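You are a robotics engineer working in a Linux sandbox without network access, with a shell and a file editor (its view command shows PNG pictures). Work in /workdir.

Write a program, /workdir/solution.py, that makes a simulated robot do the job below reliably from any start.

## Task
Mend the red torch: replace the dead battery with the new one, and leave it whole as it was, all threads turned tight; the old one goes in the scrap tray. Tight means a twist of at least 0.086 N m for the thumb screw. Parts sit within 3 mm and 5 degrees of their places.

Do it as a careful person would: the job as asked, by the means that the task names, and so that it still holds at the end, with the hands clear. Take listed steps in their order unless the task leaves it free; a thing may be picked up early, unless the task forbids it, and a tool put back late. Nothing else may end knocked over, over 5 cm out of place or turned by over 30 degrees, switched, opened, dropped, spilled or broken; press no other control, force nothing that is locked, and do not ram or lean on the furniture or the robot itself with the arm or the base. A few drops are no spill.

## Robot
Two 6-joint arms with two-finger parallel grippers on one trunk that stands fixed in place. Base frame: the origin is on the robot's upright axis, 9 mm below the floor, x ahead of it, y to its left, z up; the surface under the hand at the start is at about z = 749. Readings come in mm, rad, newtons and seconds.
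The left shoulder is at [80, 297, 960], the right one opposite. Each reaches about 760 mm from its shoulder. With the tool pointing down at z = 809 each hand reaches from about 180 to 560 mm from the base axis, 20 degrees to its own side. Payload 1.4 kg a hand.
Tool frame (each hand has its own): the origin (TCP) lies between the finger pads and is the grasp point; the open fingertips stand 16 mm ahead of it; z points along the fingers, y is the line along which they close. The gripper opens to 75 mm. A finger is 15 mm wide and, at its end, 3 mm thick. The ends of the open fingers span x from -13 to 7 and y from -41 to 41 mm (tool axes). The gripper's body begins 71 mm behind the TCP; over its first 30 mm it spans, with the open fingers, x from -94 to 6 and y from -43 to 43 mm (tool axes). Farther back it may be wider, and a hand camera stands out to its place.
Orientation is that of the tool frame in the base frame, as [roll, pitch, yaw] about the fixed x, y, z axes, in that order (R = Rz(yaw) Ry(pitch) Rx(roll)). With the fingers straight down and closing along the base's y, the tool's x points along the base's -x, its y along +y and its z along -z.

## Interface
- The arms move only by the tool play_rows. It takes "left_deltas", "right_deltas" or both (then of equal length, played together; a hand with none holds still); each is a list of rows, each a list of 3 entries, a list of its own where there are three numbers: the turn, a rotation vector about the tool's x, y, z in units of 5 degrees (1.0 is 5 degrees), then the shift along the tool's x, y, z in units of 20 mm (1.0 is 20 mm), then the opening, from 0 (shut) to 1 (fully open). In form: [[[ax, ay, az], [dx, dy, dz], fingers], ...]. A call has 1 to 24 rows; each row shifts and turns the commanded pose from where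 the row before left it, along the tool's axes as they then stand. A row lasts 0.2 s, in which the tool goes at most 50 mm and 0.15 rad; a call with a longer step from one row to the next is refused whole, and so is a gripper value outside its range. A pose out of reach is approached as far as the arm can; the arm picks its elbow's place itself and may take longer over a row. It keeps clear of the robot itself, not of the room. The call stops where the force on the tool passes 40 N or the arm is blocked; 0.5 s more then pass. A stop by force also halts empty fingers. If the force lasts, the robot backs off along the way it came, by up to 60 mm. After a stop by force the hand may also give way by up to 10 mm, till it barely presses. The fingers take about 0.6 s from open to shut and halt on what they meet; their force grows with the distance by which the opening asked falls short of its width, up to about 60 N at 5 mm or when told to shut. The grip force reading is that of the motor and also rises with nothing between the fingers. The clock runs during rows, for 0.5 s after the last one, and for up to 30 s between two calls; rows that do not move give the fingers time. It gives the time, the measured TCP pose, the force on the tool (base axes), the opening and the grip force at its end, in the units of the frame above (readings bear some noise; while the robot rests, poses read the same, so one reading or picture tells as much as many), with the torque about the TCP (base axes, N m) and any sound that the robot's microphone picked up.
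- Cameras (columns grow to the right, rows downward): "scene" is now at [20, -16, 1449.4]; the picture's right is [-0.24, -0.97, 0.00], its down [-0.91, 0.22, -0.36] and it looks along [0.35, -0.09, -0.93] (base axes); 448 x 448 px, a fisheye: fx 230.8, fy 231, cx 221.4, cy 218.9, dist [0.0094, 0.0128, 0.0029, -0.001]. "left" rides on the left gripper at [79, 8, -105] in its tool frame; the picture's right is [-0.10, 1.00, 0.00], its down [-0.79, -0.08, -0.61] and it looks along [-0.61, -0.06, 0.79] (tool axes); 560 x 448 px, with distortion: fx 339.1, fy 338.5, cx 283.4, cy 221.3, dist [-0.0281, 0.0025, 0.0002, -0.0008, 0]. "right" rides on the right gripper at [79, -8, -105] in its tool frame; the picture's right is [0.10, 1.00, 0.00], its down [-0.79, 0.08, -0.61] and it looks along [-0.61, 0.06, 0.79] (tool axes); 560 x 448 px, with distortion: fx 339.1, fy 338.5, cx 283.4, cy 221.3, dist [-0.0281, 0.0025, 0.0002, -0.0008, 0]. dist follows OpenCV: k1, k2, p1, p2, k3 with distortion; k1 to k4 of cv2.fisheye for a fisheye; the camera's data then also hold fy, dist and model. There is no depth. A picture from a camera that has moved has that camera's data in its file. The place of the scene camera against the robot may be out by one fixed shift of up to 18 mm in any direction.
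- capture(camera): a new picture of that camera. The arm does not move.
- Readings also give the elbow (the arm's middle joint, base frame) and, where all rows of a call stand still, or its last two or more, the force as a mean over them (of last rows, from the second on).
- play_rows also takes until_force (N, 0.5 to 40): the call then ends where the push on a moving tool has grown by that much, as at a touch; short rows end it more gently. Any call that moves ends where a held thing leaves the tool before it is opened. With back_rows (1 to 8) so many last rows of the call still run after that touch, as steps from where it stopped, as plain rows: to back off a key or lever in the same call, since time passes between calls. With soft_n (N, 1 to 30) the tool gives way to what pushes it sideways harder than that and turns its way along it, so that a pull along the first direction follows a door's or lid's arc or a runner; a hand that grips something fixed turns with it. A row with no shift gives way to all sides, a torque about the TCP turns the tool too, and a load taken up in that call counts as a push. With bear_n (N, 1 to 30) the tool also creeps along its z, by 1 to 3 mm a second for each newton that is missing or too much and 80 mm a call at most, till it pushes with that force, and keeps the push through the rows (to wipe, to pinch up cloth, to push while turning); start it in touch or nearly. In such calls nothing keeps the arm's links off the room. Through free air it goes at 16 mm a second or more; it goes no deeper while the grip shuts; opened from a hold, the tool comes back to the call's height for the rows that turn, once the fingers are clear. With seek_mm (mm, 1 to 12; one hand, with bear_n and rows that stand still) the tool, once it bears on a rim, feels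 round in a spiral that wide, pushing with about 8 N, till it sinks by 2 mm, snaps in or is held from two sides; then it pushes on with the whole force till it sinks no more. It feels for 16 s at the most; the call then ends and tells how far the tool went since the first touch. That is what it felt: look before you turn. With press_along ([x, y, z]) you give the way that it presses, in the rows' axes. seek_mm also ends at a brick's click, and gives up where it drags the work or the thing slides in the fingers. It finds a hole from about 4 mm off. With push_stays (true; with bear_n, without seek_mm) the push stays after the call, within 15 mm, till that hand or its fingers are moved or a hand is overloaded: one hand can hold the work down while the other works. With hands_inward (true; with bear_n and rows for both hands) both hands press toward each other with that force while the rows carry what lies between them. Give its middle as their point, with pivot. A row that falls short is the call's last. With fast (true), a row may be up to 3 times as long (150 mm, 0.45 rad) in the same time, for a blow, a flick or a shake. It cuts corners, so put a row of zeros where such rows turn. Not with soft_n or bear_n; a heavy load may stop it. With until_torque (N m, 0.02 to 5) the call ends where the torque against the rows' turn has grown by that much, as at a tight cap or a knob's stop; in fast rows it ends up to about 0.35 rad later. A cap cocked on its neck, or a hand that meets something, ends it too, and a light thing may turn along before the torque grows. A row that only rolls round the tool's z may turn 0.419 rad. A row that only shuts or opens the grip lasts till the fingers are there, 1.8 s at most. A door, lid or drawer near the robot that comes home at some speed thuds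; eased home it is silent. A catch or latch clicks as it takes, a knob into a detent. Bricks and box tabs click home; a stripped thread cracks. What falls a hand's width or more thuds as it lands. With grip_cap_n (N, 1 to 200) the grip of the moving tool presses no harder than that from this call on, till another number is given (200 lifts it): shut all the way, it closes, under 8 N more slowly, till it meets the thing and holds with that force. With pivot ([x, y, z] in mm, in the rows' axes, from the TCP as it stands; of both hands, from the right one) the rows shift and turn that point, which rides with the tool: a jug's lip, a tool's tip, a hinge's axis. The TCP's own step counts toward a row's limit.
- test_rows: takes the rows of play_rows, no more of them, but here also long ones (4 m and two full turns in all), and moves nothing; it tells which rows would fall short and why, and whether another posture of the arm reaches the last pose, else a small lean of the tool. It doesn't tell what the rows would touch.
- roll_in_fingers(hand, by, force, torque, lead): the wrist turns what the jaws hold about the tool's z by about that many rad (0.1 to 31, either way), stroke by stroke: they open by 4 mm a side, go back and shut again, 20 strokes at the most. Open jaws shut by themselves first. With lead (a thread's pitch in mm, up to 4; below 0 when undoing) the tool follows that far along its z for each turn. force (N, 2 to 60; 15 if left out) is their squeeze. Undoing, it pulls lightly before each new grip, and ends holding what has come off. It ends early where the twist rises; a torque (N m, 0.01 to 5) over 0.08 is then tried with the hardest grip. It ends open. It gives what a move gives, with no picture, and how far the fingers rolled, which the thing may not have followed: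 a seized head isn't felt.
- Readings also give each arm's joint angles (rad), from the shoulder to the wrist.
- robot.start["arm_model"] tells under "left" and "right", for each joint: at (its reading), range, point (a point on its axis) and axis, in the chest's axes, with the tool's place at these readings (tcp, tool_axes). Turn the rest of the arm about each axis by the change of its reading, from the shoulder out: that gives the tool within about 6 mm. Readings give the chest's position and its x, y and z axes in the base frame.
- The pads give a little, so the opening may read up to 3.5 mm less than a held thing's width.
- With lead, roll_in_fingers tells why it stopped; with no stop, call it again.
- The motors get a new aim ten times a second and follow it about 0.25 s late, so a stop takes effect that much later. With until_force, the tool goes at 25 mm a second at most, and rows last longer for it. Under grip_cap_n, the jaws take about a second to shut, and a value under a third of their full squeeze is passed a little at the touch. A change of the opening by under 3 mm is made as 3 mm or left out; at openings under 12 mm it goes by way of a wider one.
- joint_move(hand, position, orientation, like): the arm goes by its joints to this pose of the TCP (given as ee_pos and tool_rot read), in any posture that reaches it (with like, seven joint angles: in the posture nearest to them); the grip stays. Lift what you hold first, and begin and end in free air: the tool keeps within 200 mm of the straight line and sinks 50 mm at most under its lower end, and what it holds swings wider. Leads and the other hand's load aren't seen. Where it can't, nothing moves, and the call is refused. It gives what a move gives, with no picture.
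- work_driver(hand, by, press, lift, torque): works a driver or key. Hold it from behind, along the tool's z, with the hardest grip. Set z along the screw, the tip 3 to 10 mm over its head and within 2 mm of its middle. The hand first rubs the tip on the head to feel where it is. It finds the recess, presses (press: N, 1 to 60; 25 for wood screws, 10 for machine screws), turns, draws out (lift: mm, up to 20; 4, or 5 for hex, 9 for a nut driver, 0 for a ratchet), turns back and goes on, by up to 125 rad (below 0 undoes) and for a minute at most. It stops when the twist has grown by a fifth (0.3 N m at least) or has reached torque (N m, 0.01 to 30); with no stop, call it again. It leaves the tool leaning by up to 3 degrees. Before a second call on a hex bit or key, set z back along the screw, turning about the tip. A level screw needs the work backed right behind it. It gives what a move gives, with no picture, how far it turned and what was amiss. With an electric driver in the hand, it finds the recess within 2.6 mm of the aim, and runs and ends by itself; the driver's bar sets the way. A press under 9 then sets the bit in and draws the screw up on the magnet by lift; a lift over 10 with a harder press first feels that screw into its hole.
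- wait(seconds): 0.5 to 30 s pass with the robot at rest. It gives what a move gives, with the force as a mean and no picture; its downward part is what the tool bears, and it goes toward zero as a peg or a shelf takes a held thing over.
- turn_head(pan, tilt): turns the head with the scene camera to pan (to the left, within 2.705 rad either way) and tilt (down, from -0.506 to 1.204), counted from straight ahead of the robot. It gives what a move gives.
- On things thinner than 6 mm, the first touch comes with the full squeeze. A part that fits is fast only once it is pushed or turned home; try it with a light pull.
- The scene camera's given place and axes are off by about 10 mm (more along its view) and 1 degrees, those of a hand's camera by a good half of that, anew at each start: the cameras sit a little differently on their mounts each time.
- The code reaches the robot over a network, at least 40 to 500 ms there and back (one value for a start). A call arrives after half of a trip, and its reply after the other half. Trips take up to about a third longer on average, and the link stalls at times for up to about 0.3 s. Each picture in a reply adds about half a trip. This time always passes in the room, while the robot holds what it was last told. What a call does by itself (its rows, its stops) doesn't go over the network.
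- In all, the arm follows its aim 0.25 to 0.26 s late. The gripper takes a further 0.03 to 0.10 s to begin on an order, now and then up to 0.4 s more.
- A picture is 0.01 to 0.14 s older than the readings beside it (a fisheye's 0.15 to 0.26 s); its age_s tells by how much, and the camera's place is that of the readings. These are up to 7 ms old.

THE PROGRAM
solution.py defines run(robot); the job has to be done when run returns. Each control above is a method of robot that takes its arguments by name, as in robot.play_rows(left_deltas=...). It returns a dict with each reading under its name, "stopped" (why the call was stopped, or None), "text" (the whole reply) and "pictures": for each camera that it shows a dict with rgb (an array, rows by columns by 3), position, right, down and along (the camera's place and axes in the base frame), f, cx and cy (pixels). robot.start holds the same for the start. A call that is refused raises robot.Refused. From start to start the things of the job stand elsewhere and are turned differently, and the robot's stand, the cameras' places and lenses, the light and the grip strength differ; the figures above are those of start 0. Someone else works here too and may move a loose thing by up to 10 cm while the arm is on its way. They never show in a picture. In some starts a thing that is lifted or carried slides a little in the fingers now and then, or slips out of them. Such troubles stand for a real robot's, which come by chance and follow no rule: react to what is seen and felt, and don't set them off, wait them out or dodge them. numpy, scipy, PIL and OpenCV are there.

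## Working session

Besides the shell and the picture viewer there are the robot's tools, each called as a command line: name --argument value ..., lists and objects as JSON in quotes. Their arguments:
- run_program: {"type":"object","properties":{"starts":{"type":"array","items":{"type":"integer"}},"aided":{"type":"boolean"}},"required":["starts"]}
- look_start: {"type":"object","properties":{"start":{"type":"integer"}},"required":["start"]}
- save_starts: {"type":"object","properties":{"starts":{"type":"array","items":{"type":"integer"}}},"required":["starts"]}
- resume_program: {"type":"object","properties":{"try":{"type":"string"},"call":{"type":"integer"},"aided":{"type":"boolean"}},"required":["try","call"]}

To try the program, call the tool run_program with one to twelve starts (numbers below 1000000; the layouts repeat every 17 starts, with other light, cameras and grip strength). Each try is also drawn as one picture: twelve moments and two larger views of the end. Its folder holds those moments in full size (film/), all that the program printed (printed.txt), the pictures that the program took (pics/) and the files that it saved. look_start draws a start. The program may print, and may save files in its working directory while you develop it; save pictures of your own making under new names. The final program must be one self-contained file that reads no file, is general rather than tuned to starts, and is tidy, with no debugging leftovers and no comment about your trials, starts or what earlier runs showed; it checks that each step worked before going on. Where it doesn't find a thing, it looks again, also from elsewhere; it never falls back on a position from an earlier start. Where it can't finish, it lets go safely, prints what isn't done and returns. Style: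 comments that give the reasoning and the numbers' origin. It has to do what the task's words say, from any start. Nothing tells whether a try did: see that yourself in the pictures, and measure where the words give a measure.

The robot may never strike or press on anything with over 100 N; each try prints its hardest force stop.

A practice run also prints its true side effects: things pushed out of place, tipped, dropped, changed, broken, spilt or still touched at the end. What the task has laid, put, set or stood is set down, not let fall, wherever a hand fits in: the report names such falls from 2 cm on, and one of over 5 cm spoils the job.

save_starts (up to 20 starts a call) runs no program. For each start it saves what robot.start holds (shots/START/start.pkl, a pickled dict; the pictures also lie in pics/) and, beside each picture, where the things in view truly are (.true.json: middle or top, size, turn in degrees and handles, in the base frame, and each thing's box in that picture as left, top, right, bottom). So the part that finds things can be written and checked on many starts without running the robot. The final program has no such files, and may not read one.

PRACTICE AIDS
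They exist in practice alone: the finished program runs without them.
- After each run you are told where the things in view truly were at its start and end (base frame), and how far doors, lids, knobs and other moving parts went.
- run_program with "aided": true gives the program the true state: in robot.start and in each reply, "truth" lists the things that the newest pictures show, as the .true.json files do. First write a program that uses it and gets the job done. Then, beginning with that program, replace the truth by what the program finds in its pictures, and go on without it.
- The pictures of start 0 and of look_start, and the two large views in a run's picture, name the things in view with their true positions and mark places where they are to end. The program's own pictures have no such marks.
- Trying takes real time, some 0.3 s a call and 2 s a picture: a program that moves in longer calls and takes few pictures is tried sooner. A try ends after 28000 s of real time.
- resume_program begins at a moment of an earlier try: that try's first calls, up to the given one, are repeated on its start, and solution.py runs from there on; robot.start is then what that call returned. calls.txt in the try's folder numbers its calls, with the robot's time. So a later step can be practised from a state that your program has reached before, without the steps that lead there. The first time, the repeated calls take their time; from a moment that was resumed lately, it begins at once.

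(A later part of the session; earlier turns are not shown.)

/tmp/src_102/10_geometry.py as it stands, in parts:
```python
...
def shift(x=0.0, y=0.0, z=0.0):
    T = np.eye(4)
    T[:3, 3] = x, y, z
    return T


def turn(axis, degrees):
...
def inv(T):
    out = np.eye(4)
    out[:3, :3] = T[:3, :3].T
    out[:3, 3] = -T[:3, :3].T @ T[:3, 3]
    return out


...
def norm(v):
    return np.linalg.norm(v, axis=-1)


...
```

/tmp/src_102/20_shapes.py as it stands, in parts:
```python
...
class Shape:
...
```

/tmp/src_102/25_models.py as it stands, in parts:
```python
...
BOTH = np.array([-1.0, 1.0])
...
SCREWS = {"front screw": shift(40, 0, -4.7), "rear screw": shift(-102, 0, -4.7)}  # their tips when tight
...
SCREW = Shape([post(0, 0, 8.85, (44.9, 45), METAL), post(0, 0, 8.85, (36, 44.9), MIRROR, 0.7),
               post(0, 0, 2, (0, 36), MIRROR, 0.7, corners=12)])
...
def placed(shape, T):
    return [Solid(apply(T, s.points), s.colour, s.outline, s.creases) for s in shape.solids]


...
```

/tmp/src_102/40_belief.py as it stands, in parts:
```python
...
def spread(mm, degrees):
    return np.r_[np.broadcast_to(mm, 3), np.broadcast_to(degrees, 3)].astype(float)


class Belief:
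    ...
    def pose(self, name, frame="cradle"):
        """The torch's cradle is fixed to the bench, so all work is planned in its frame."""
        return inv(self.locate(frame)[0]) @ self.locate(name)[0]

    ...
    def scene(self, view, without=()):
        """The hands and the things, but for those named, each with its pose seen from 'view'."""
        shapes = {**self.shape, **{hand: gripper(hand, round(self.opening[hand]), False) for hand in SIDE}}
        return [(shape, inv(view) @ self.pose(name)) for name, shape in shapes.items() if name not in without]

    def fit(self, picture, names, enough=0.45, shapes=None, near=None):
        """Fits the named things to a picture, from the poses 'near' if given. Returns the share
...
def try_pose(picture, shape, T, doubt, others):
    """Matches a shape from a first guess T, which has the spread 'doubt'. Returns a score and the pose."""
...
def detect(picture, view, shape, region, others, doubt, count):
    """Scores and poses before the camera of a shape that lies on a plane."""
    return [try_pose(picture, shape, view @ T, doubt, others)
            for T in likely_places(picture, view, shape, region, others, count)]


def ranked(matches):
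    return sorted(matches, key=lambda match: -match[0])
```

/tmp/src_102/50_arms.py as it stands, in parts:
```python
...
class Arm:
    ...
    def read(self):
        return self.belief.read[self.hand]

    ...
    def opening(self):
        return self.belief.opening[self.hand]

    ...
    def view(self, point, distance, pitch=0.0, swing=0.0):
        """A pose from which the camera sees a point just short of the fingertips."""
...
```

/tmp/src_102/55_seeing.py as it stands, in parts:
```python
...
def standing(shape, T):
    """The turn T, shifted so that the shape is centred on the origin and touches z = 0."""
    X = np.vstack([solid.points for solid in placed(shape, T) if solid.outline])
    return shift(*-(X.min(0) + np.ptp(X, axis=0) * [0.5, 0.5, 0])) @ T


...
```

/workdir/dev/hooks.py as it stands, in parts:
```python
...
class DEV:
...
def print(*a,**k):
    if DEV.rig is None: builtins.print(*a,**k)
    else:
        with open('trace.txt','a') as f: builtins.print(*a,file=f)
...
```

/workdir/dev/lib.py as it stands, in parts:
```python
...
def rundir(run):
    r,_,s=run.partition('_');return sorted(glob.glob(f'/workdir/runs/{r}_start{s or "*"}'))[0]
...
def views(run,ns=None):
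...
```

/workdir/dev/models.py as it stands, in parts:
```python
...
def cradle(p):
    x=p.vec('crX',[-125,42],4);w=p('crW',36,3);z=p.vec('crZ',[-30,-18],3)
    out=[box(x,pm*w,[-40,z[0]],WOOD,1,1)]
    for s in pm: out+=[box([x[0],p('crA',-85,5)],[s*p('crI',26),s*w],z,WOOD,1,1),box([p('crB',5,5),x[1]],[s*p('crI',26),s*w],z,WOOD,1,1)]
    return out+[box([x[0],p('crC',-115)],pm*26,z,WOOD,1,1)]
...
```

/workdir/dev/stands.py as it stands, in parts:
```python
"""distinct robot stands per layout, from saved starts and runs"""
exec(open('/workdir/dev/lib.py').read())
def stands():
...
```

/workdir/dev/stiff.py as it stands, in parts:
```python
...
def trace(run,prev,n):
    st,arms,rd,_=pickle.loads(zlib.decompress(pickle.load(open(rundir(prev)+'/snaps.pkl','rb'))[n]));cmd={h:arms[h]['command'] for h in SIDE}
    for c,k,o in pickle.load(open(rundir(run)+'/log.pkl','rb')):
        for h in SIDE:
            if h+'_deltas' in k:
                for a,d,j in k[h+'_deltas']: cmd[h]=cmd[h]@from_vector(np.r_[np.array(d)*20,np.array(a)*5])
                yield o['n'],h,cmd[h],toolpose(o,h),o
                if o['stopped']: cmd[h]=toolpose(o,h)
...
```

run_program --starts '[820,823,826,829,831,834]' --aided true

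```text
start 820: the program ran to its end; ended at 352 s after 240 calls; force stops 0; side effects: none; picture: runs/103_start820/film.png
truly, at the start (base frame, mm): new battery middle [651.0, -6.0, 762.0], turned 52.0 degrees; case cover middle [492.0, 135.0, 807.0], turned -46.0 degrees; grip clip middle [501.0, 194.0, 790.0], turned -46.0 degrees; thumb screw middle [411.0, 198.0, 806.0], turned -46.0 degrees; scrap tray top [527.0, -103.0, 751.0], turned -46.0 degrees; torch body middle [492.0, 135.0, 784.0], turned -46.0 degrees; brown mailer right inner wall middle [157.0, 348.0, 749.0], turned to -0.0 degrees (shut 90.0, open 0.0); scrap tray middle [527.0, -103.0, 760.0], turned -46.0 degrees; brown mailer right back ear middle [160.0, 463.0, 749.0], turned to 0.0 degrees (shut 90.0, open 0.0); brown mailer right lid wing middle [215.0, 526.0, 749.0], turned to 0.0 degrees (shut 90.0, open 0.0)
truly, at the end (base frame, mm): 
truly, parts that move: brown mailer right inner wall turns from 90 (shut) to 0 (open) degrees: -0 at the start, -0 to -0 on the way, -0 at the end; brown mailer right back ear turns from 90 (shut) to 0 (open) degrees: 0 at the start, 0 to 0 on the way, 0 at the end; brown mailer right lid wing turns from 90 (shut) to 0 (open) degrees: 0 at the start, 0 to 0 on the way, 0 at the end; brown mailer lid turns from 90 (shut) to 0 (open) degrees: -0 at the start, -0 to -0 on the way, -0 at the end; brown mailer back wall turns from 90 (shut) to 0 (open) degrees: -0 at the start, -0 to -0 on the way, -0 at the end; brown mailer left lid wing turns from 90 (shut) to 0 (open) degrees: 0 at the start, 0 to 0 on the way, 0 at the end; brown mailer tuck flap turns from 90 (shut) to 0 (open) degrees: -0 at the start, -0 to -0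 on the way, -0 at the end; brown mailer right wall top turns from 90 (shut) to 0 (open) degrees: -0 at the start, -0 to -0 on the way, -0 at the end

start 823: the program ran to its end; ended at 352 s after 220 calls; force stops 0; side effects: none; picture: runs/103_start823/film.png
truly, at the start (base frame, mm): new battery middle [569.0, -100.0, 756.0], turned -81.0 degrees; case cover middle [427.0, 72.0, 800.0], turned -45.0 degrees; grip clip middle [436.0, 131.0, 784.0], turned -45.0 degrees; thumb screw middle [345.0, 134.0, 799.0], turned -45.0 degrees; scrap tray top [465.0, -166.0, 745.0], turned -45.0 degrees; torch body middle [427.0, 72.0, 777.0], turned -45.0 degrees; scrap tray middle [465.0, -166.0, 753.0], turned -45.0 degrees; leaflet middle [616.0, 268.0, 873.0], turned -57.0 degrees
truly, at the end (base frame, mm): new battery middle [569.0, -100.0, 756.0], turned -81.0 degrees; case cover middle [427.0, 73.0, 800.0], turned -46.0 degrees; grip clip middle [436.0, 131.0, 784.0], turned -45.0 degrees; thumb screw middle [351.0, 189.0, 763.0], turned 96.0 degrees; thumb screw middle [357.0, 259.0, 767.0], turned -13.0 degrees; scrap tray top [465.0, -166.0, 745.0], turned -45.0 degrees; torch body middle [427.0, 72.0, 777.0], turned -45.0 degrees; brown mailer tuck flap middle [134.0, 582.0, 742.0], turned to -0.0 degrees (shut 90.0, open 0.0); leaflet middle [616.0, 268.0, 873.0], turned -57.0 degrees; leaflet middle [260.0, 726.0, 873.0], turned -45.0 degrees; brown mailer lid middle [79.0, 527.0, 742.0], turned to -0.0 degrees (shut 90.0, open 0.0); brown mailer back wall middle [21.0, 470.0, 742.0], turned to -0.0 degrees (shut 90.0, open 0.0); scrap tray middle [465.0, -166.0, 753.0], turned -45.0 degrees; brown mailer middle [-38.0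, 412.0, 742.0], turned -45.0 degrees; brown mailer left lid wing middle [12.0, 595.0, 742.0], turned to 0.0 degrees (shut 90.0, open 0.0)
truly, parts that move: brown mailer tuck flap turns from 90 (shut) to 0 (open) degrees: -0 at the start, -0 to -0 on the way, -0 at the end; brown mailer lid turns from 90 (shut) to 0 (open) degrees: -0 at the start, -0 to -0 on the way, -0 at the end; brown mailer back wall turns from 90 (shut) to 0 (open) degrees: -0 at the start, -0 to -0 on the way, -0 at the end; brown mailer left lid wing turns from 90 (shut) to 0 (open) degrees: 0 at the start, 0 to 0 on the way, 0 at the end; brown mailer right lid wing turns from 90 (shut) to 0 (open) degrees: 0 at the start, 0 to 0 on the way, 0 at the end; brown mailer right inner wall turns from 90 (shut) to 0 (open) degrees: -0 at the start, -0 to -0 on the way, -0 at the end; brown mailer right back ear turns from 90 (shut) to 0 (open) degrees: 0 at the start, 0 to 0 on the way, 0 at the end; brown mailer front wall turns from 90 (shut) to 0 (open) degrees: 0 at the start, 0 to 0 on the way, 0 at the end

start 826: the program ran to its end; ended at 383 s after 199 calls; force stops 0; side effects: none; picture: runs/103_start826/film.png
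truly, at the start (base frame, mm): new battery middle [667.0, 164.0, 749.0], turned -100.0 degrees; case cover middle [388.0, 187.0, 794.0], turned -39.0 degrees; grip clip middle [390.0, 247.0, 777.0], turned -39.0 degrees; thumb screw middle [300.0, 240.0, 793.0], turned -39.0 degrees; thumb screw middle [410.0, 151.0, 793.0], turned -39.0 degrees; scrap tray top [452.0, -45.0, 738.0], turned -39.0 degrees; torch body middle [388.0, 187.0, 771.0], turned -39.0 degrees; scrap tray middle [452.0, -45.0, 747.0], turned -39.0 degrees; leaflet middle [494.0, 424.0, 867.0], turned -44.0 degrees
truly, at the end (base frame, mm): new battery middle [667.0, 164.0, 749.0], turned -100.0 degrees; case cover middle [387.0, 188.0, 794.0], turned -39.0 degrees; grip clip middle [389.0, 247.0, 777.0], turned -39.0 degrees; thumb screw middle [274.0, 264.0, 740.0], turned 175.0 degrees; thumb screw middle [295.0, 365.0, 761.0], turned -94.0 degrees; scrap tray top [452.0, -45.0, 738.0], turned -39.0 degrees; torch body middle [387.0, 187.0, 771.0], turned -39.0 degrees; leaflet middle [494.0, 424.0, 867.0], turned -44.0 degrees; scrap tray middle [452.0, -45.0, 747.0], turned -39.0 degrees; brown mailer right lid wing middle [64.0, 540.0, 736.0], turned to 0.0 degrees (shut 90.0, open 0.0); brown mailer right front ear middle [-85.0, 345.0, 736.0], turned to -0.0 degrees (shut 90.0, open 0.0); brown mailer tuck flap middle [39.0, 661.0, 736.0], turned to -0.0 degrees (shut 90.0, open 0.0); brown mailer lid middle [-9.0, 600.0, 736.0], turned to -0.0 degrees (shut 90.0, open 0.0)
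truly, parts that move: brown mailer right lid wing turns from 90 (shut) to 0 (open) degrees: 0 at the start, 0 to 0 on the way, 0 at the end; brown mailer tuck flap turns from 90 (shut) to 0 (open) degrees: -0 at the start, -0 to -0 on the way, -0 at the end; brown mailer lid turns from 90 (shut) to 0 (open) degrees: -0 at the start, -0 to -0 on the way, -0 at the end; brown mailer right front ear turns from 90 (shut) to 0 (open) degrees: -0 at the start, -0 to -0 on the way, -0 at the end; brown mailer back wall turns from 90 (shut) to 0 (open) degrees: -0 at the start, -0 to -0 on the way, -0 at the end; brown mailer front wall turns from 90 (shut) to 0 (open) degrees: 0 at the start, 0 to 0 on the way, 0 at the end

start 829: the program ran to its end; ended at 440 s after 258 calls; force stops 0; side effects: none; picture: runs/103_start829/film.png
truly, at the start (base frame, mm): new battery middle [717.0, 6.0, 761.0], turned 4.0 degrees; case cover middle [478.0, 69.0, 806.0], turned -42.0 degrees; grip clip middle [483.0, 128.0, 790.0], turned -42.0 degrees; thumb screw middle [392.0, 126.0, 805.0], turned -42.0 degrees; thumb screw middle [498.0, 31.0, 805.0], turned -42.0 degrees; scrap tray top [532.0, -166.0, 750.0], turned -42.0 degrees; brown mailer right lid wing middle [171.0, 437.0, 748.0], turned to 0.0 degrees (shut 90.0, open 0.0); brown mailer tuck flap middle [152.0, 558.0, 748.0], turned to -0.0 degrees (shut 90.0, open 0.0); leaflet middle [267.0, 710.0, 879.0], turned -42.0 degrees; brown mailer lid middle [100.0, 500.0, 748.0], turned to -0.0 degrees (shut 90.0, open 0.0); torch body middle [478.0, 69.0, 783.0], turned -42.0 degrees; brown mailer left lid wing middle [29.0, 563.0, 748.0], turned to 0.0 degrees (shut 90.0, open 0.0); scrap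 tray middle [532.0, -166.0, 759.0], turned -42.0 degrees; brown mailer left back ear middle [-32.0, 506.0, 748.0], turned to 0.0 degrees (shut 90.0, open 0.0); brown mailer left outer wall middle [-95.0, 454.0, 748.0], turned to -0.0 degrees (shut 90.0, open 0.0); brown mailer front wall middle [-64.0, 315.0, 748.0], turned to 0.0 degrees (shut 90.0, open 0.0)
truly, at the end (base frame, mm): new battery middle [717.0, 6.0, 761.0], turned 4.0 degrees; case cover middle [478.0, 70.0, 806.0], turned -42.0 degrees; grip clip middle [482.0, 129.0, 790.0], turned -42.0 degrees; thumb screw middle [325.0, 148.0, 753.0], turned -63.0 degrees; thumb screw middle [427.0, 164.0, 769.0], turned -11.0 degrees; scrap tray top [532.0, -166.0, 750.0], turned -42.0 degrees; torch body middle [478.0, 70.0, 783.0], turned -42.0 degrees; brown mailer right lid wing middle [171.0, 437.0, 748.0], turned to 0.0 degrees (shut 90.0, open 0.0); brown mailer tuck flap middle [152.0, 558.0, 748.0], turned to -0.0 degrees (shut 90.0, open 0.0); brown mailer lid middle [100.0, 500.0, 748.0], turned to -0.0 degrees (shut 90.0, open 0.0); leaflet middle [267.0, 710.0, 879.0], turned -42.0 degrees; brown mailer left lid wing middle [29.0, 563.0, 748.0], turned to 0.0 degrees (shut 90.0, open 0.0); scrap tray middle [532.0, -166.0, 759.0], turned -42.0 degrees; leaflet middle [730.0, 265.0, 879.0], turned -38.0 degrees; brown mailer left back ear middle [-32.0, 506.0, 748.0], turned to 0.0 degrees (shut 90.0, open 0.0); brown mailer front wall middle [-64.0, 315.0, 748.0], turned to 0.0 degrees (shut 90.0, open 0.0)
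truly, parts that move: brown mailer right lid wing turns from 90 (shut) to 0 (open) degrees: 0 at the start, 0 to 0 on the way, 0 at the end; brown mailer tuck flap turns from 90 (shut) to 0 (open) degrees: -0 at the start, -0 to -0 on the way, -0 at the end; brown mailer lid turns from 90 (shut) to 0 (open) degrees: -0 at the start, -0 to -0 on the way, -0 at the end; brown mailer left lid wing turns from 90 (shut) to 0 (open) degrees: 0 at the start, 0 to 0 on the way, 0 at the end; brown mailer left back ear turns from 90 (shut) to 0 (open) degrees: 0 at the start, 0 to 0 on the way, 0 at the end; brown mailer left outer wall turns from 90 (shut) to 0 (open) degrees: -0 at the start, -0 to -0 on the way, -0 at the end; brown mailer front wall turns from 90 (shut) to 0 (open) degrees: 0 at the start, 0 to 0 on the way, 0 at the end; brown mailer right inner wall turns from 90 (shut) to 0 (open) degrees: -0 at the start, -0 to -0 on the way, -0 at the end

start 831: the program ran to its end; ended at 403 s after 263 calls; force stops 0; side effects: none; picture: runs/103_start831/film.png
truly, at the start (base frame, mm): new battery middle [661.0, -97.0, 762.0], turned -56.0 degrees; case cover middle [505.0, 65.0, 806.0], turned -39.0 degrees; grip clip middle [507.0, 125.0, 790.0], turned -39.0 degrees; thumb screw middle [417.0, 118.0, 805.0], turned -39.0 degrees; thumb screw middle [527.0, 29.0, 805.0], turned -39.0 degrees; scrap tray top [570.0, -167.0, 751.0], turned -39.0 degrees; torch body middle [505.0, 65.0, 784.0], turned -39.0 degrees; brown mailer right lid wing middle [182.0, 418.0, 748.0], turned to 0.0 degrees (shut 90.0, open 0.0); scrap tray middle [570.0, -167.0, 759.0], turned -39.0 degrees; brown mailer front wall middle [-48.0, 286.0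, 748.0], turned to 0.0 degrees (shut 90.0, open 0.0); brown mailer lid middle [108.0, 478.0, 748.0], turned to -0.0 degrees (shut 90.0, open 0.0)
truly, at the end (base frame, mm): new battery middle [661.0, -97.0, 762.0], turned -56.0 degrees; case cover middle [505.0, 66.0, 806.0], turned -39.0 degrees; grip clip middle [507.0, 125.0, 790.0], turned -39.0 degrees; thumb screw middle [393.0, 199.0, 756.0], turned -169.0 degrees; thumb screw middle [494.0, 151.0, 769.0], turned -171.0 degrees; scrap tray top [570.0, -167.0, 751.0], turned -39.0 degrees; torch body middle [505.0, 66.0, 784.0], turned -39.0 degrees; brown mailer right lid wing middle [182.0, 418.0, 748.0], turned to 0.0 degrees (shut 90.0, open 0.0); brown mailer tuck flap middle [156.0, 538.0, 748.0], turned to -0.0 degrees (shut 90.0, open 0.0); leaflet middle [265.0, 696.0, 880.0], turned -39.0 degrees; leaflet middle [721.0, 173.0, 880.0], turned -29.0 degrees; brown mailer left lid wing middle [34.0, 538.0, 748.0], turned to 0.0 degrees (shut 90.0, open 0.0); scrap tray middle [570.0, -167.0, 759.0], turned -39.0 degrees; brown mailer front wall middle [-48.0, 286.0, 748.0], turned to 0.0 degrees (shut 90.0, open 0.0)
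truly, parts that move: brown mailer right lid wing turns from 90 (shut) to 0 (open) degrees: 0 at the start, 0 to 0 on the way, 0 at the end; brown mailer front wall turns from 90 (shut) to 0 (open) degrees: 0 at the start, 0 to 0 on the way, 0 at the end; brown mailer lid turns from 90 (shut) to 0 (open) degrees: -0 at the start, -0 to -0 on the way, -0 at the end; brown mailer tuck flap turns from 90 (shut) to 0 (open) degrees: -0 at the start, -0 to -0 on the way, -0 at the end; brown mailer left lid wing turns from 90 (shut) to 0 (open) degrees: 0 at the start, 0 to 0 on the way, 0 at the end; brown mailer right inner wall turns from 90 (shut) to 0 (open) degrees: -0 at the start, -0 to -0 on the way, -0 at the end; brown mailer right wall top turns from 90 (shut) to 0 (open) degrees: -0 at the start, -0 to -0 on the way, -0 at the end; brown mailer right outer wall turns from 90 (shut) to 0 (open) degrees: -0 at the start, -0 to -0 on the way, -0 at the end

start 834: the program ran to its end; ended at 376 s after 221 calls; force stops 0; side effects: none; picture: runs/103_start834/film.png
truly, at the start (base frame, mm): new battery middle [636.0, 26.0, 755.0], turned -160.0 degrees; case cover middle [467.0, 171.0, 799.0], turned -47.0 degrees; grip clip middle [477.0, 230.0, 783.0], turned -47.0 degrees; thumb screw middle [387.0, 235.0, 798.0], turned -47.0 degrees; thumb screw middle [484.0, 132.0, 798.0], turned -47.0 degrees; scrap tray top [500.0, -67.0, 744.0], turned -47.0 degrees; torch body middle [467.0, 171.0, 777.0], turned -47.0 degrees; scrap tray middle [500.0, -67.0, 752.0], turned -47.0 degrees; leaflet middle [627.0, 430.0, 872.0], turned -44.0 degrees
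truly, at the end (base frame, mm): new battery middle [636.0, 26.0, 755.0], turned -160.0 degrees; case cover middle [466.0, 172.0, 799.0], turned -46.0 degrees; grip clip middle [477.0, 230.0, 783.0], turned -47.0 degrees; thumb screw middle [370.0, 339.0, 749.0], turned -173.0 degrees; thumb screw middle [426.0, 283.0, 762.0], turned 12.0 degrees; torch body middle [467.0, 171.0, 777.0], turned -47.0 degrees; brown mailer right lid wing middle [195.0, 565.0, 741.0], turned to 0.0 degrees (shut 90.0, open 0.0); leaflet middle [627.0, 430.0, 872.0], turned -44.0 degrees; brown mailer lid middle [130.0, 635.0, 741.0], turned to -0.0 degrees (shut 90.0, open 0.0); brown mailer back wall middle [70.0, 579.0, 741.0], turned to -0.0 degrees (shut 90.0, open 0.0); scrap tray middle [500.0, -67.0, 752.0], turned -47.0 degrees; brown mailer tuck flap middle [186.0, 688.0, 741.0], turned to -0.0 degrees (shut 90.0, open 0.0); brown mailer middle [10.0, 522.0, 741.0], turned -47.0 degrees; brown mailer front wall middle [-51.0, 465.0, 741.0], turned to 0.0 degrees (shut 90.0, open 0.0); leaflet middle [315.0, 829.0, 872.0], turned -47.0 degrees; brown mailer left lid wing middle [64.0, 704.0, 741.0], turned to 0.0 degrees (shut 90.0, open 0.0)
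truly, parts that move: brown mailer lid turns from 90 (shut) to 0 (open) degrees: -0 at the start, -0 to -0 on the way, -0 at the end; brown mailer back wall turns from 90 (shut) to 0 (open) degrees: -0 at the start, -0 to -0 on the way, -0 at the end; brown mailer tuck flap turns from 90 (shut) to 0 (open) degrees: -0 at the start, -0 to -0 on the way, -0 at the end; brown mailer front wall turns from 90 (shut) to 0 (open) degrees: 0 at the start, 0 to 0 on the way, 0 at the end; brown mailer left lid wing turns from 90 (shut) to 0 (open) degrees: 0 at the start, 0 to 0 on the way, 0 at the end; brown mailer right lid wing turns from 90 (shut) to 0 (open) degrees: 0 at the start, 0 to 0 on the way, 0 at the end; brown mailer right back ear turns from 90 (shut) to 0 (open) degrees: 0 at the start, 0 to 0 on the way, 0 at the end; brown mailer right inner wall turns from 90 (shut) to 0 (open) degrees: -0 at the start, -0 to -0 on the way, -0 at the end
```

```bash
cd /workdir && for s in 820 823 826 829 831 834; do echo == $s; grep "dropped\|true thumb" runs/103_start$s/trace.txt | sed 's/ *true thumb screw//' | awk '!a[$0]++' | tr '\n' ';'; echo; done; cat > /tmp/m.py <<'E'
exec(open('/workdir/dev/lib.py').read())
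ims=[]
for s in (820,823,826,829,831,834):
    vs=views(f'103_{s}')[-6:]
    v=[v for v in vs if v.h=='left'][-3]
    ims.append(np.ascontiguousarray(v.raw[:300,40:520,::-1]));cv2.putText(ims[-1],f'{s} {v.i}',(3,15),0,.5,(0,255,255))
cv2.imwrite('/tmp/a.png',np.vstack([np.hstack(ims[:3]),np.hstack(ims[3:])]))
print([t for t in v.truth if 'screw' in t['name']][0])
E
python3 /tmp/m.py
```

```text
== 820
dropped front screw -115.0 63.9 76.4; -234.1 94.6 27.0 yaw -34 tilt 0 4 49; -101.7 130.8 9.0 yaw 77 tilt 90 -2 20;dropped rear screw -161.2 41.8 79.3;
== 823
dropped front screw -152.1 81.6 71.8; -233.3 97.9 26.0 yaw -63 tilt 4 3 49; -181.7 97.2 26.0 yaw 32 tilt 7 2 50;dropped rear screw -161.1 42.1 78.6; -136.5 43.5 22.0 yaw 141 tilt 180 0 45;
== 826
dropped front screw -148.9 82.0 72.9; -232.7 93.7 27.0 yaw 36 tilt 0 4 49; -184.3 94.3 27.0 yaw -55 tilt 0 4 49;dropped rear screw -179.4 57.2 77.8; -137.1 2.6 6.0 yaw -146 tilt 79 -11 23;
== 829
dropped front screw -115.4 68.1 78.1; -233.1 92.6 27.0 yaw -68 tilt 4 4 50; -101.5 51.0 23.0 yaw 31 tilt 179 0 46;dropped rear screw -175.4 52.5 76.1; -166.6 -29.2 7.0 yaw -21 tilt 79 -8 21;
== 831
dropped front screw -98.0 58.0 78.6; -62.7 74.4 22.0 yaw -132 tilt 180 0 45; -233.3 94.5 26.0 yaw -76 tilt 0 4 49;dropped rear screw -159.8 40.4 80.1; -171.4 48.2 9.0 yaw -130 tilt 90 -2 19;
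== 834
dropped front screw -81.0 50.2 79.8; -232.7 93.4 26.0 yaw -68 tilt 0 4 49; -109.9 60.9 22.0 yaw 59 tilt 4 -1 46;dropped rear screw -175.4 52.8 80.0; -189.0 58.1 9.0 yaw -126 tilt 90 -2 19;
{'name': 'thumb screw', 'centre': [370.0, 339.0, 749.0], 'size': [18.0, 18.0, 45.0], 'yaw': -173.0, 'tilt': 90, 'foot_top_z': [738.0, 759.0]}
```

View /tmp/a.png

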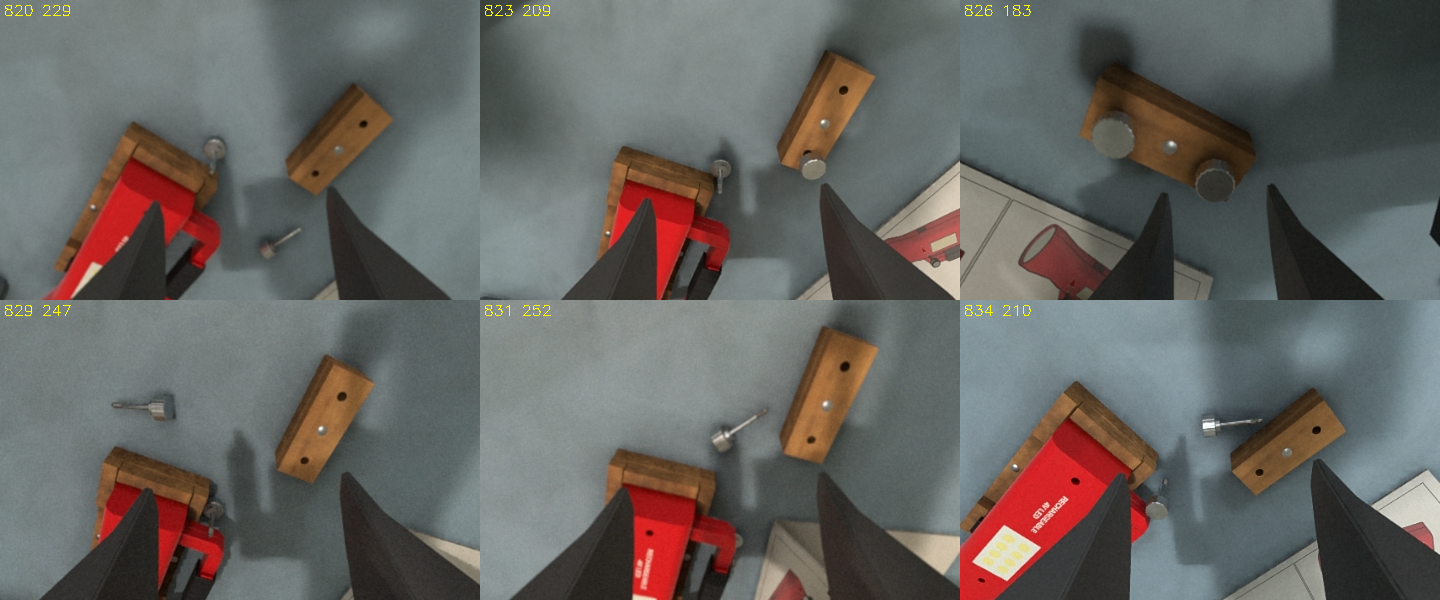

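```bash
cd /workdir && cat > dev/stray.py <<'E'
exec(open('/workdir/dev/lib.py').read())
def cases():
    for s in (820,823,826,829,831,834):
        tr=open(rundir(f'103_{s}')+'/trace.txt').read().split('dropped')
        for part in tr[1:]:
            ns=[int(n) for n in re.findall(r'fit (\d+)[lr] [^\n]*cradle[^\n]*\n(?=    true|\d+ t\d+ [LR]\d+  |\d+ t\d+ [LR]joint|== )',part)]
            xyz=np.array(part.split('\n')[0].split()[2:],float)
            vs=[v for v in views(f'103_{s}',ns) if v.b.opening[v.h]>70]
            for v in vs:
                b=v.b
                for n in SCREWS:
                    if b.parent[n]=='cradle': del b.shape[n]
                DEV.verbose=False;b.fit(v.pic,['cradle','block','body','cover','clip'])
                yield s,part.split()[0],xyz,v
TRUE={820:[(-102,131),(-141,47)],823:[(-182,97),(-136,44)],826:[(-184,94),(-137,3)],829:[(-101,51),(-167,-29)],831:[(-63,74),(-171,48)],834:[(-110,61),(-189,58)]}
if __name__=='__main__':
    STRAY=Shape(placed(SCREW,shift(-22.5,0,8.85)@turn('y',90)))
    for s,w,xyz,v in cases():
        if w!='rear': continue
        b=v.b;view=b.pose(v.pic.camera);others=b.scene(view);out=[];t=time.time()
        for tag,P in (('-',np.eye(4)),('^',standing(STRAY,turn('y',90))),('v',standing(STRAY,turn('y',-90)))):
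            out+=[(sc,tag,view@T) for sc,T in detect(v.pic,inv(view),Shape(placed(STRAY,P)),xyz[:2,None]+130*BOTH,others,spread([3,3,1],[1,5,5]),6)]
        builtins.print(s,v.i,v.h[0],' '.join(f"{'*' if norm(np.array(TRUE[s])-T[:2,3]).min()<6 else ''}{tag}{sc:.2f}({T[0,3]:.0f},{T[1,3]:.0f})" for sc,tag,T in ranked(out)[:4]),f'{time.time()-t:.0f}s')
E
OMP_NUM_THREADS=1 python3 dev/stray.py
```

```text
820 229 l ^0.83(-146,24) *-0.82(-103,131) ^0.81(-147,25) ^0.73(-147,25) 1s
820 231 l -0.52(-39,56) ^0.47(-84,126) -0.47(-53,57) -0.46(-216,72) 1s
820 233 l -0.77(-225,81) ^0.75(-146,25) ^0.74(-146,26) v0.70(-39,78) 1s
820 236 r ^0.75(-149,36) -0.65(-147,27) -0.56(-167,90) v0.43(-131,5) 1s
820 238 r ^0.46(-157,61) -0.45(-161,77) -0.43(-152,40) ^0.43(-158,62) 1s
820 240 r -0.66(-130,-17) -0.49(-132,-46) -0.46(-116,-47) v0.42(-99,-81) 2s
823 209 l *^0.76(-138,42) *^0.74(-138,42) v0.61(-157,33) v0.56(-156,33) 1s
823 211 l v0.58(-203,7) ^0.57(-201,16) ^0.55(-201,16) v0.51(-203,5) 1s
823 213 l *^0.87(-138,42) *^0.84(-138,42) *^0.84(-138,42) *^0.83(-138,43) 1s
823 216 r *v0.77(-184,101) *v0.76(-183,100) -0.57(-128,7) -0.54(-139,22) 1s
823 218 r *v0.88(-184,100) *v0.80(-184,100) -0.55(-169,112) -0.44(-145,-6) 1s
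823 220 r *v0.89(-182,100) *v0.86(-182,100) *v0.86(-182,101) *v0.81(-182,101) 1s
826 194 l *-0.73(-137,2) -0.62(-231,176) v0.57(-173,4) v0.57(-171,6) 1s
826 197 r -0.76(-173,159) -0.71(-101,158) *-0.61(-135,3) -0.56(-132,-30) 1s
826 199 r v0.95(-189,99) v0.93(-188,101) *v0.93(-188,98) v0.93(-188,99) 1s
829 247 l ^0.72(-98,57) *-0.64(-104,46) ^0.64(-97,56) v0.62(-189,-8) 1s
829 249 l ^0.83(-173,-11) ^0.75(-173,-11) ^0.73(-173,-11) v0.66(-185,-16) 1s
829 251 l *^0.79(-101,53) *^0.78(-101,52) -0.75(-80,97) v0.66(-129,55) 1s
829 254 r *-0.83(-166,-28) ^0.61(-174,-10) -0.53(-203,41) -0.51(-162,9) 1s
829 256 r v0.60(-150,-31) -0.60(-183,-1) v0.57(-150,-31) ^0.53(-168,-13) 1s
829 258 r ^0.44(-198,29) -0.44(-70,-47) -0.42(-195,43) ^0.41(-163,-18) 1s
831 252 l -0.84(-108,46) ^0.52(-41,43) ^0.51(-43,44) ^0.46(-42,45) 1s
831 254 l -0.58(-191,27) ^0.57(-33,157) v0.55(-210,17) ^0.52(-35,157) 1s
831 256 l -0.73(-107,40) *^0.73(-59,71) *^0.68(-59,74) -0.67(-51,97) 1s
831 259 r *-0.75(-173,48) v0.63(-156,2) -0.53(-85,-49) -0.51(-96,-49) 1s
831 261 r v0.51(-140,5) ^0.51(-159,34) ^0.47(-160,36) v0.46(-140,4) 1s
831 263 r -0.64(-43,147) -0.54(-90,-49) -0.52(-54,-48) -0.48(-160,-5) 1s
834 210 l *-0.66(-190,58) v0.57(-178,54) v0.55(-175,54) v0.49(-178,55) 1s
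834 212 l *-0.77(-190,58) -0.69(-209,72) ^0.61(-168,68) v0.60(-171,49) 1s
834 214 l *v0.89(-110,60) *v0.87(-110,61) *-0.65(-189,57) ^0.58(-77,67) 1s
834 217 r *-0.69(-192,56) ^0.50(-174,48) ^0.47(-175,47) ^0.43(-174,47) 1s
834 219 r *-0.68(-193,59) ^0.68(-172,46) ^0.62(-172,46) ^0.56(-172,46) 1s
834 221 r -0.74(-188,50) ^0.50(-174,47) ^0.48(-176,53) -0.47(-168,87) 1s
```

```bash
cd /workdir && cat > /tmp/s2.py <<'E'
__name__='x';exec(open('/workdir/dev/stray.py').read())
TRUE[820][1]=(-146,25)
STRAY=Shape(placed(SCREW,shift(-22.5,0,8.85)@turn('y',90)))
for (s,w),g in itertools.groupby(cases(),lambda c:c[:2]):
    g=list(g);xyz=g[0][2];t=time.time()
    Vs=[(v.pic,v.b.pose(v.pic.camera),v.b.scene(v.b.pose(v.pic.camera))) for *_,v in g]
    cands=[]
    for pic,view,others in Vs:
        for tag,P in (('-',np.eye(4)),('^',standing(STRAY,turn('y',90))),('v',standing(STRAY,turn('y',-90)))):
            cands+=[(sc,tag,view@T@P) for sc,T in ranked(detect(pic,inv(view),Shape(placed(STRAY,P)),xyz[:2,None]+130*BOTH,others,spread([3,3,1],[1,5,5]),6))[:2]]
    out=[]
    for sc,tag,T in ranked(cands)[:20]:
        r=[try_pose(pic,STRAY,inv(view)@T,spread(1,2),others)[0] for pic,view,others in Vs]
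        out.append((np.sort(r)[-3:].mean(),tag,T,r))
    seen=[]
    builtins.print(s,w,f'{time.time()-t:.0f}s',end=' ')
    for sc,tag,T,r in ranked(out):
        if len(seen)<4 and all(norm((T-S)[:2,3])>5 or tg!=tag for tg,S in seen):
            seen.append((tag,T));builtins.print(f"{'*' if norm(np.array(TRUE[s])-T[:2,3]).min()<6 else ''}{tag}{sc:.2f}({T[0,3]:.0f},{T[1,3]:.0f})[{''.join(str(int(9.9*x)) for x in r)}]",end=' ')
    builtins.print()
E
OMP_NUM_THREADS=1 python3 /tmp/s2.py
```

```text
820 front 7s *-0.83(-103,131)[886467] -0.54(-218,70)[140455] ^0.45(-95,121)[543113] ^0.41(-82,117)[533013] 
820 rear 7s ^0.79(-138,24)[766777] ^0.79(-151,17)[757777] *-0.78(-103,131)[873576] ^0.78(-156,24)[766777] 
823 front 8s v0.94(-190,105)[898879] v0.93(-184,109)[798798] v0.92(-175,101)[798988] v0.92(-178,108)[898888] 
823 rear 7s v0.97(-182,109)[999779] v0.95(-175,100)[999678] *v0.94(-182,92)[998789] ^0.87(-134,34)[798757] 
826 front 6s v0.94(-178,98)[99898] *v0.91(-187,90)[99878] -0.46(-38,154)[30162] v0.45(-204,218)[44334] 
826 rear 4s v0.81(-188,108)[859] v0.77(-180,99)[858] -0.61(-210,73)[566] -0.56(-73,159)[277] 
829 front 8s ^0.83(-107,45)[887000] ^0.82(-93,52)[877000] ^0.81(-111,52)[887000] ^0.79(-98,61)[877000] 
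829 rear 8s ^0.80(-106,45)[787000] ^0.77(-95,48)[778002] *-0.64(-166,-28)[455746] ^0.62(-183,-17)[575334] 
831 front 7s -0.56(22,150)[220654] -0.53(24,159)[220455] -0.50(29,147)[340435] -0.48(25,139)[320723] 
831 rear 8s *-0.77(-173,48)[776776] ^0.57(-159,30)[534645] ^0.52(-165,24)[442455] -0.46(-90,-49)[000445] 
834 front 8s v0.90(-101,61)[988020] v0.89(-109,52)[888020] -0.46(-36,-47)[000444] -0.42(-49,-50)[010543] 
834 rear 7s v0.85(-114,68)[878013] v0.82(-102,65)[878023] *-0.77(-189,57)[786777] *-0.76(-193,59)[575776] 
```

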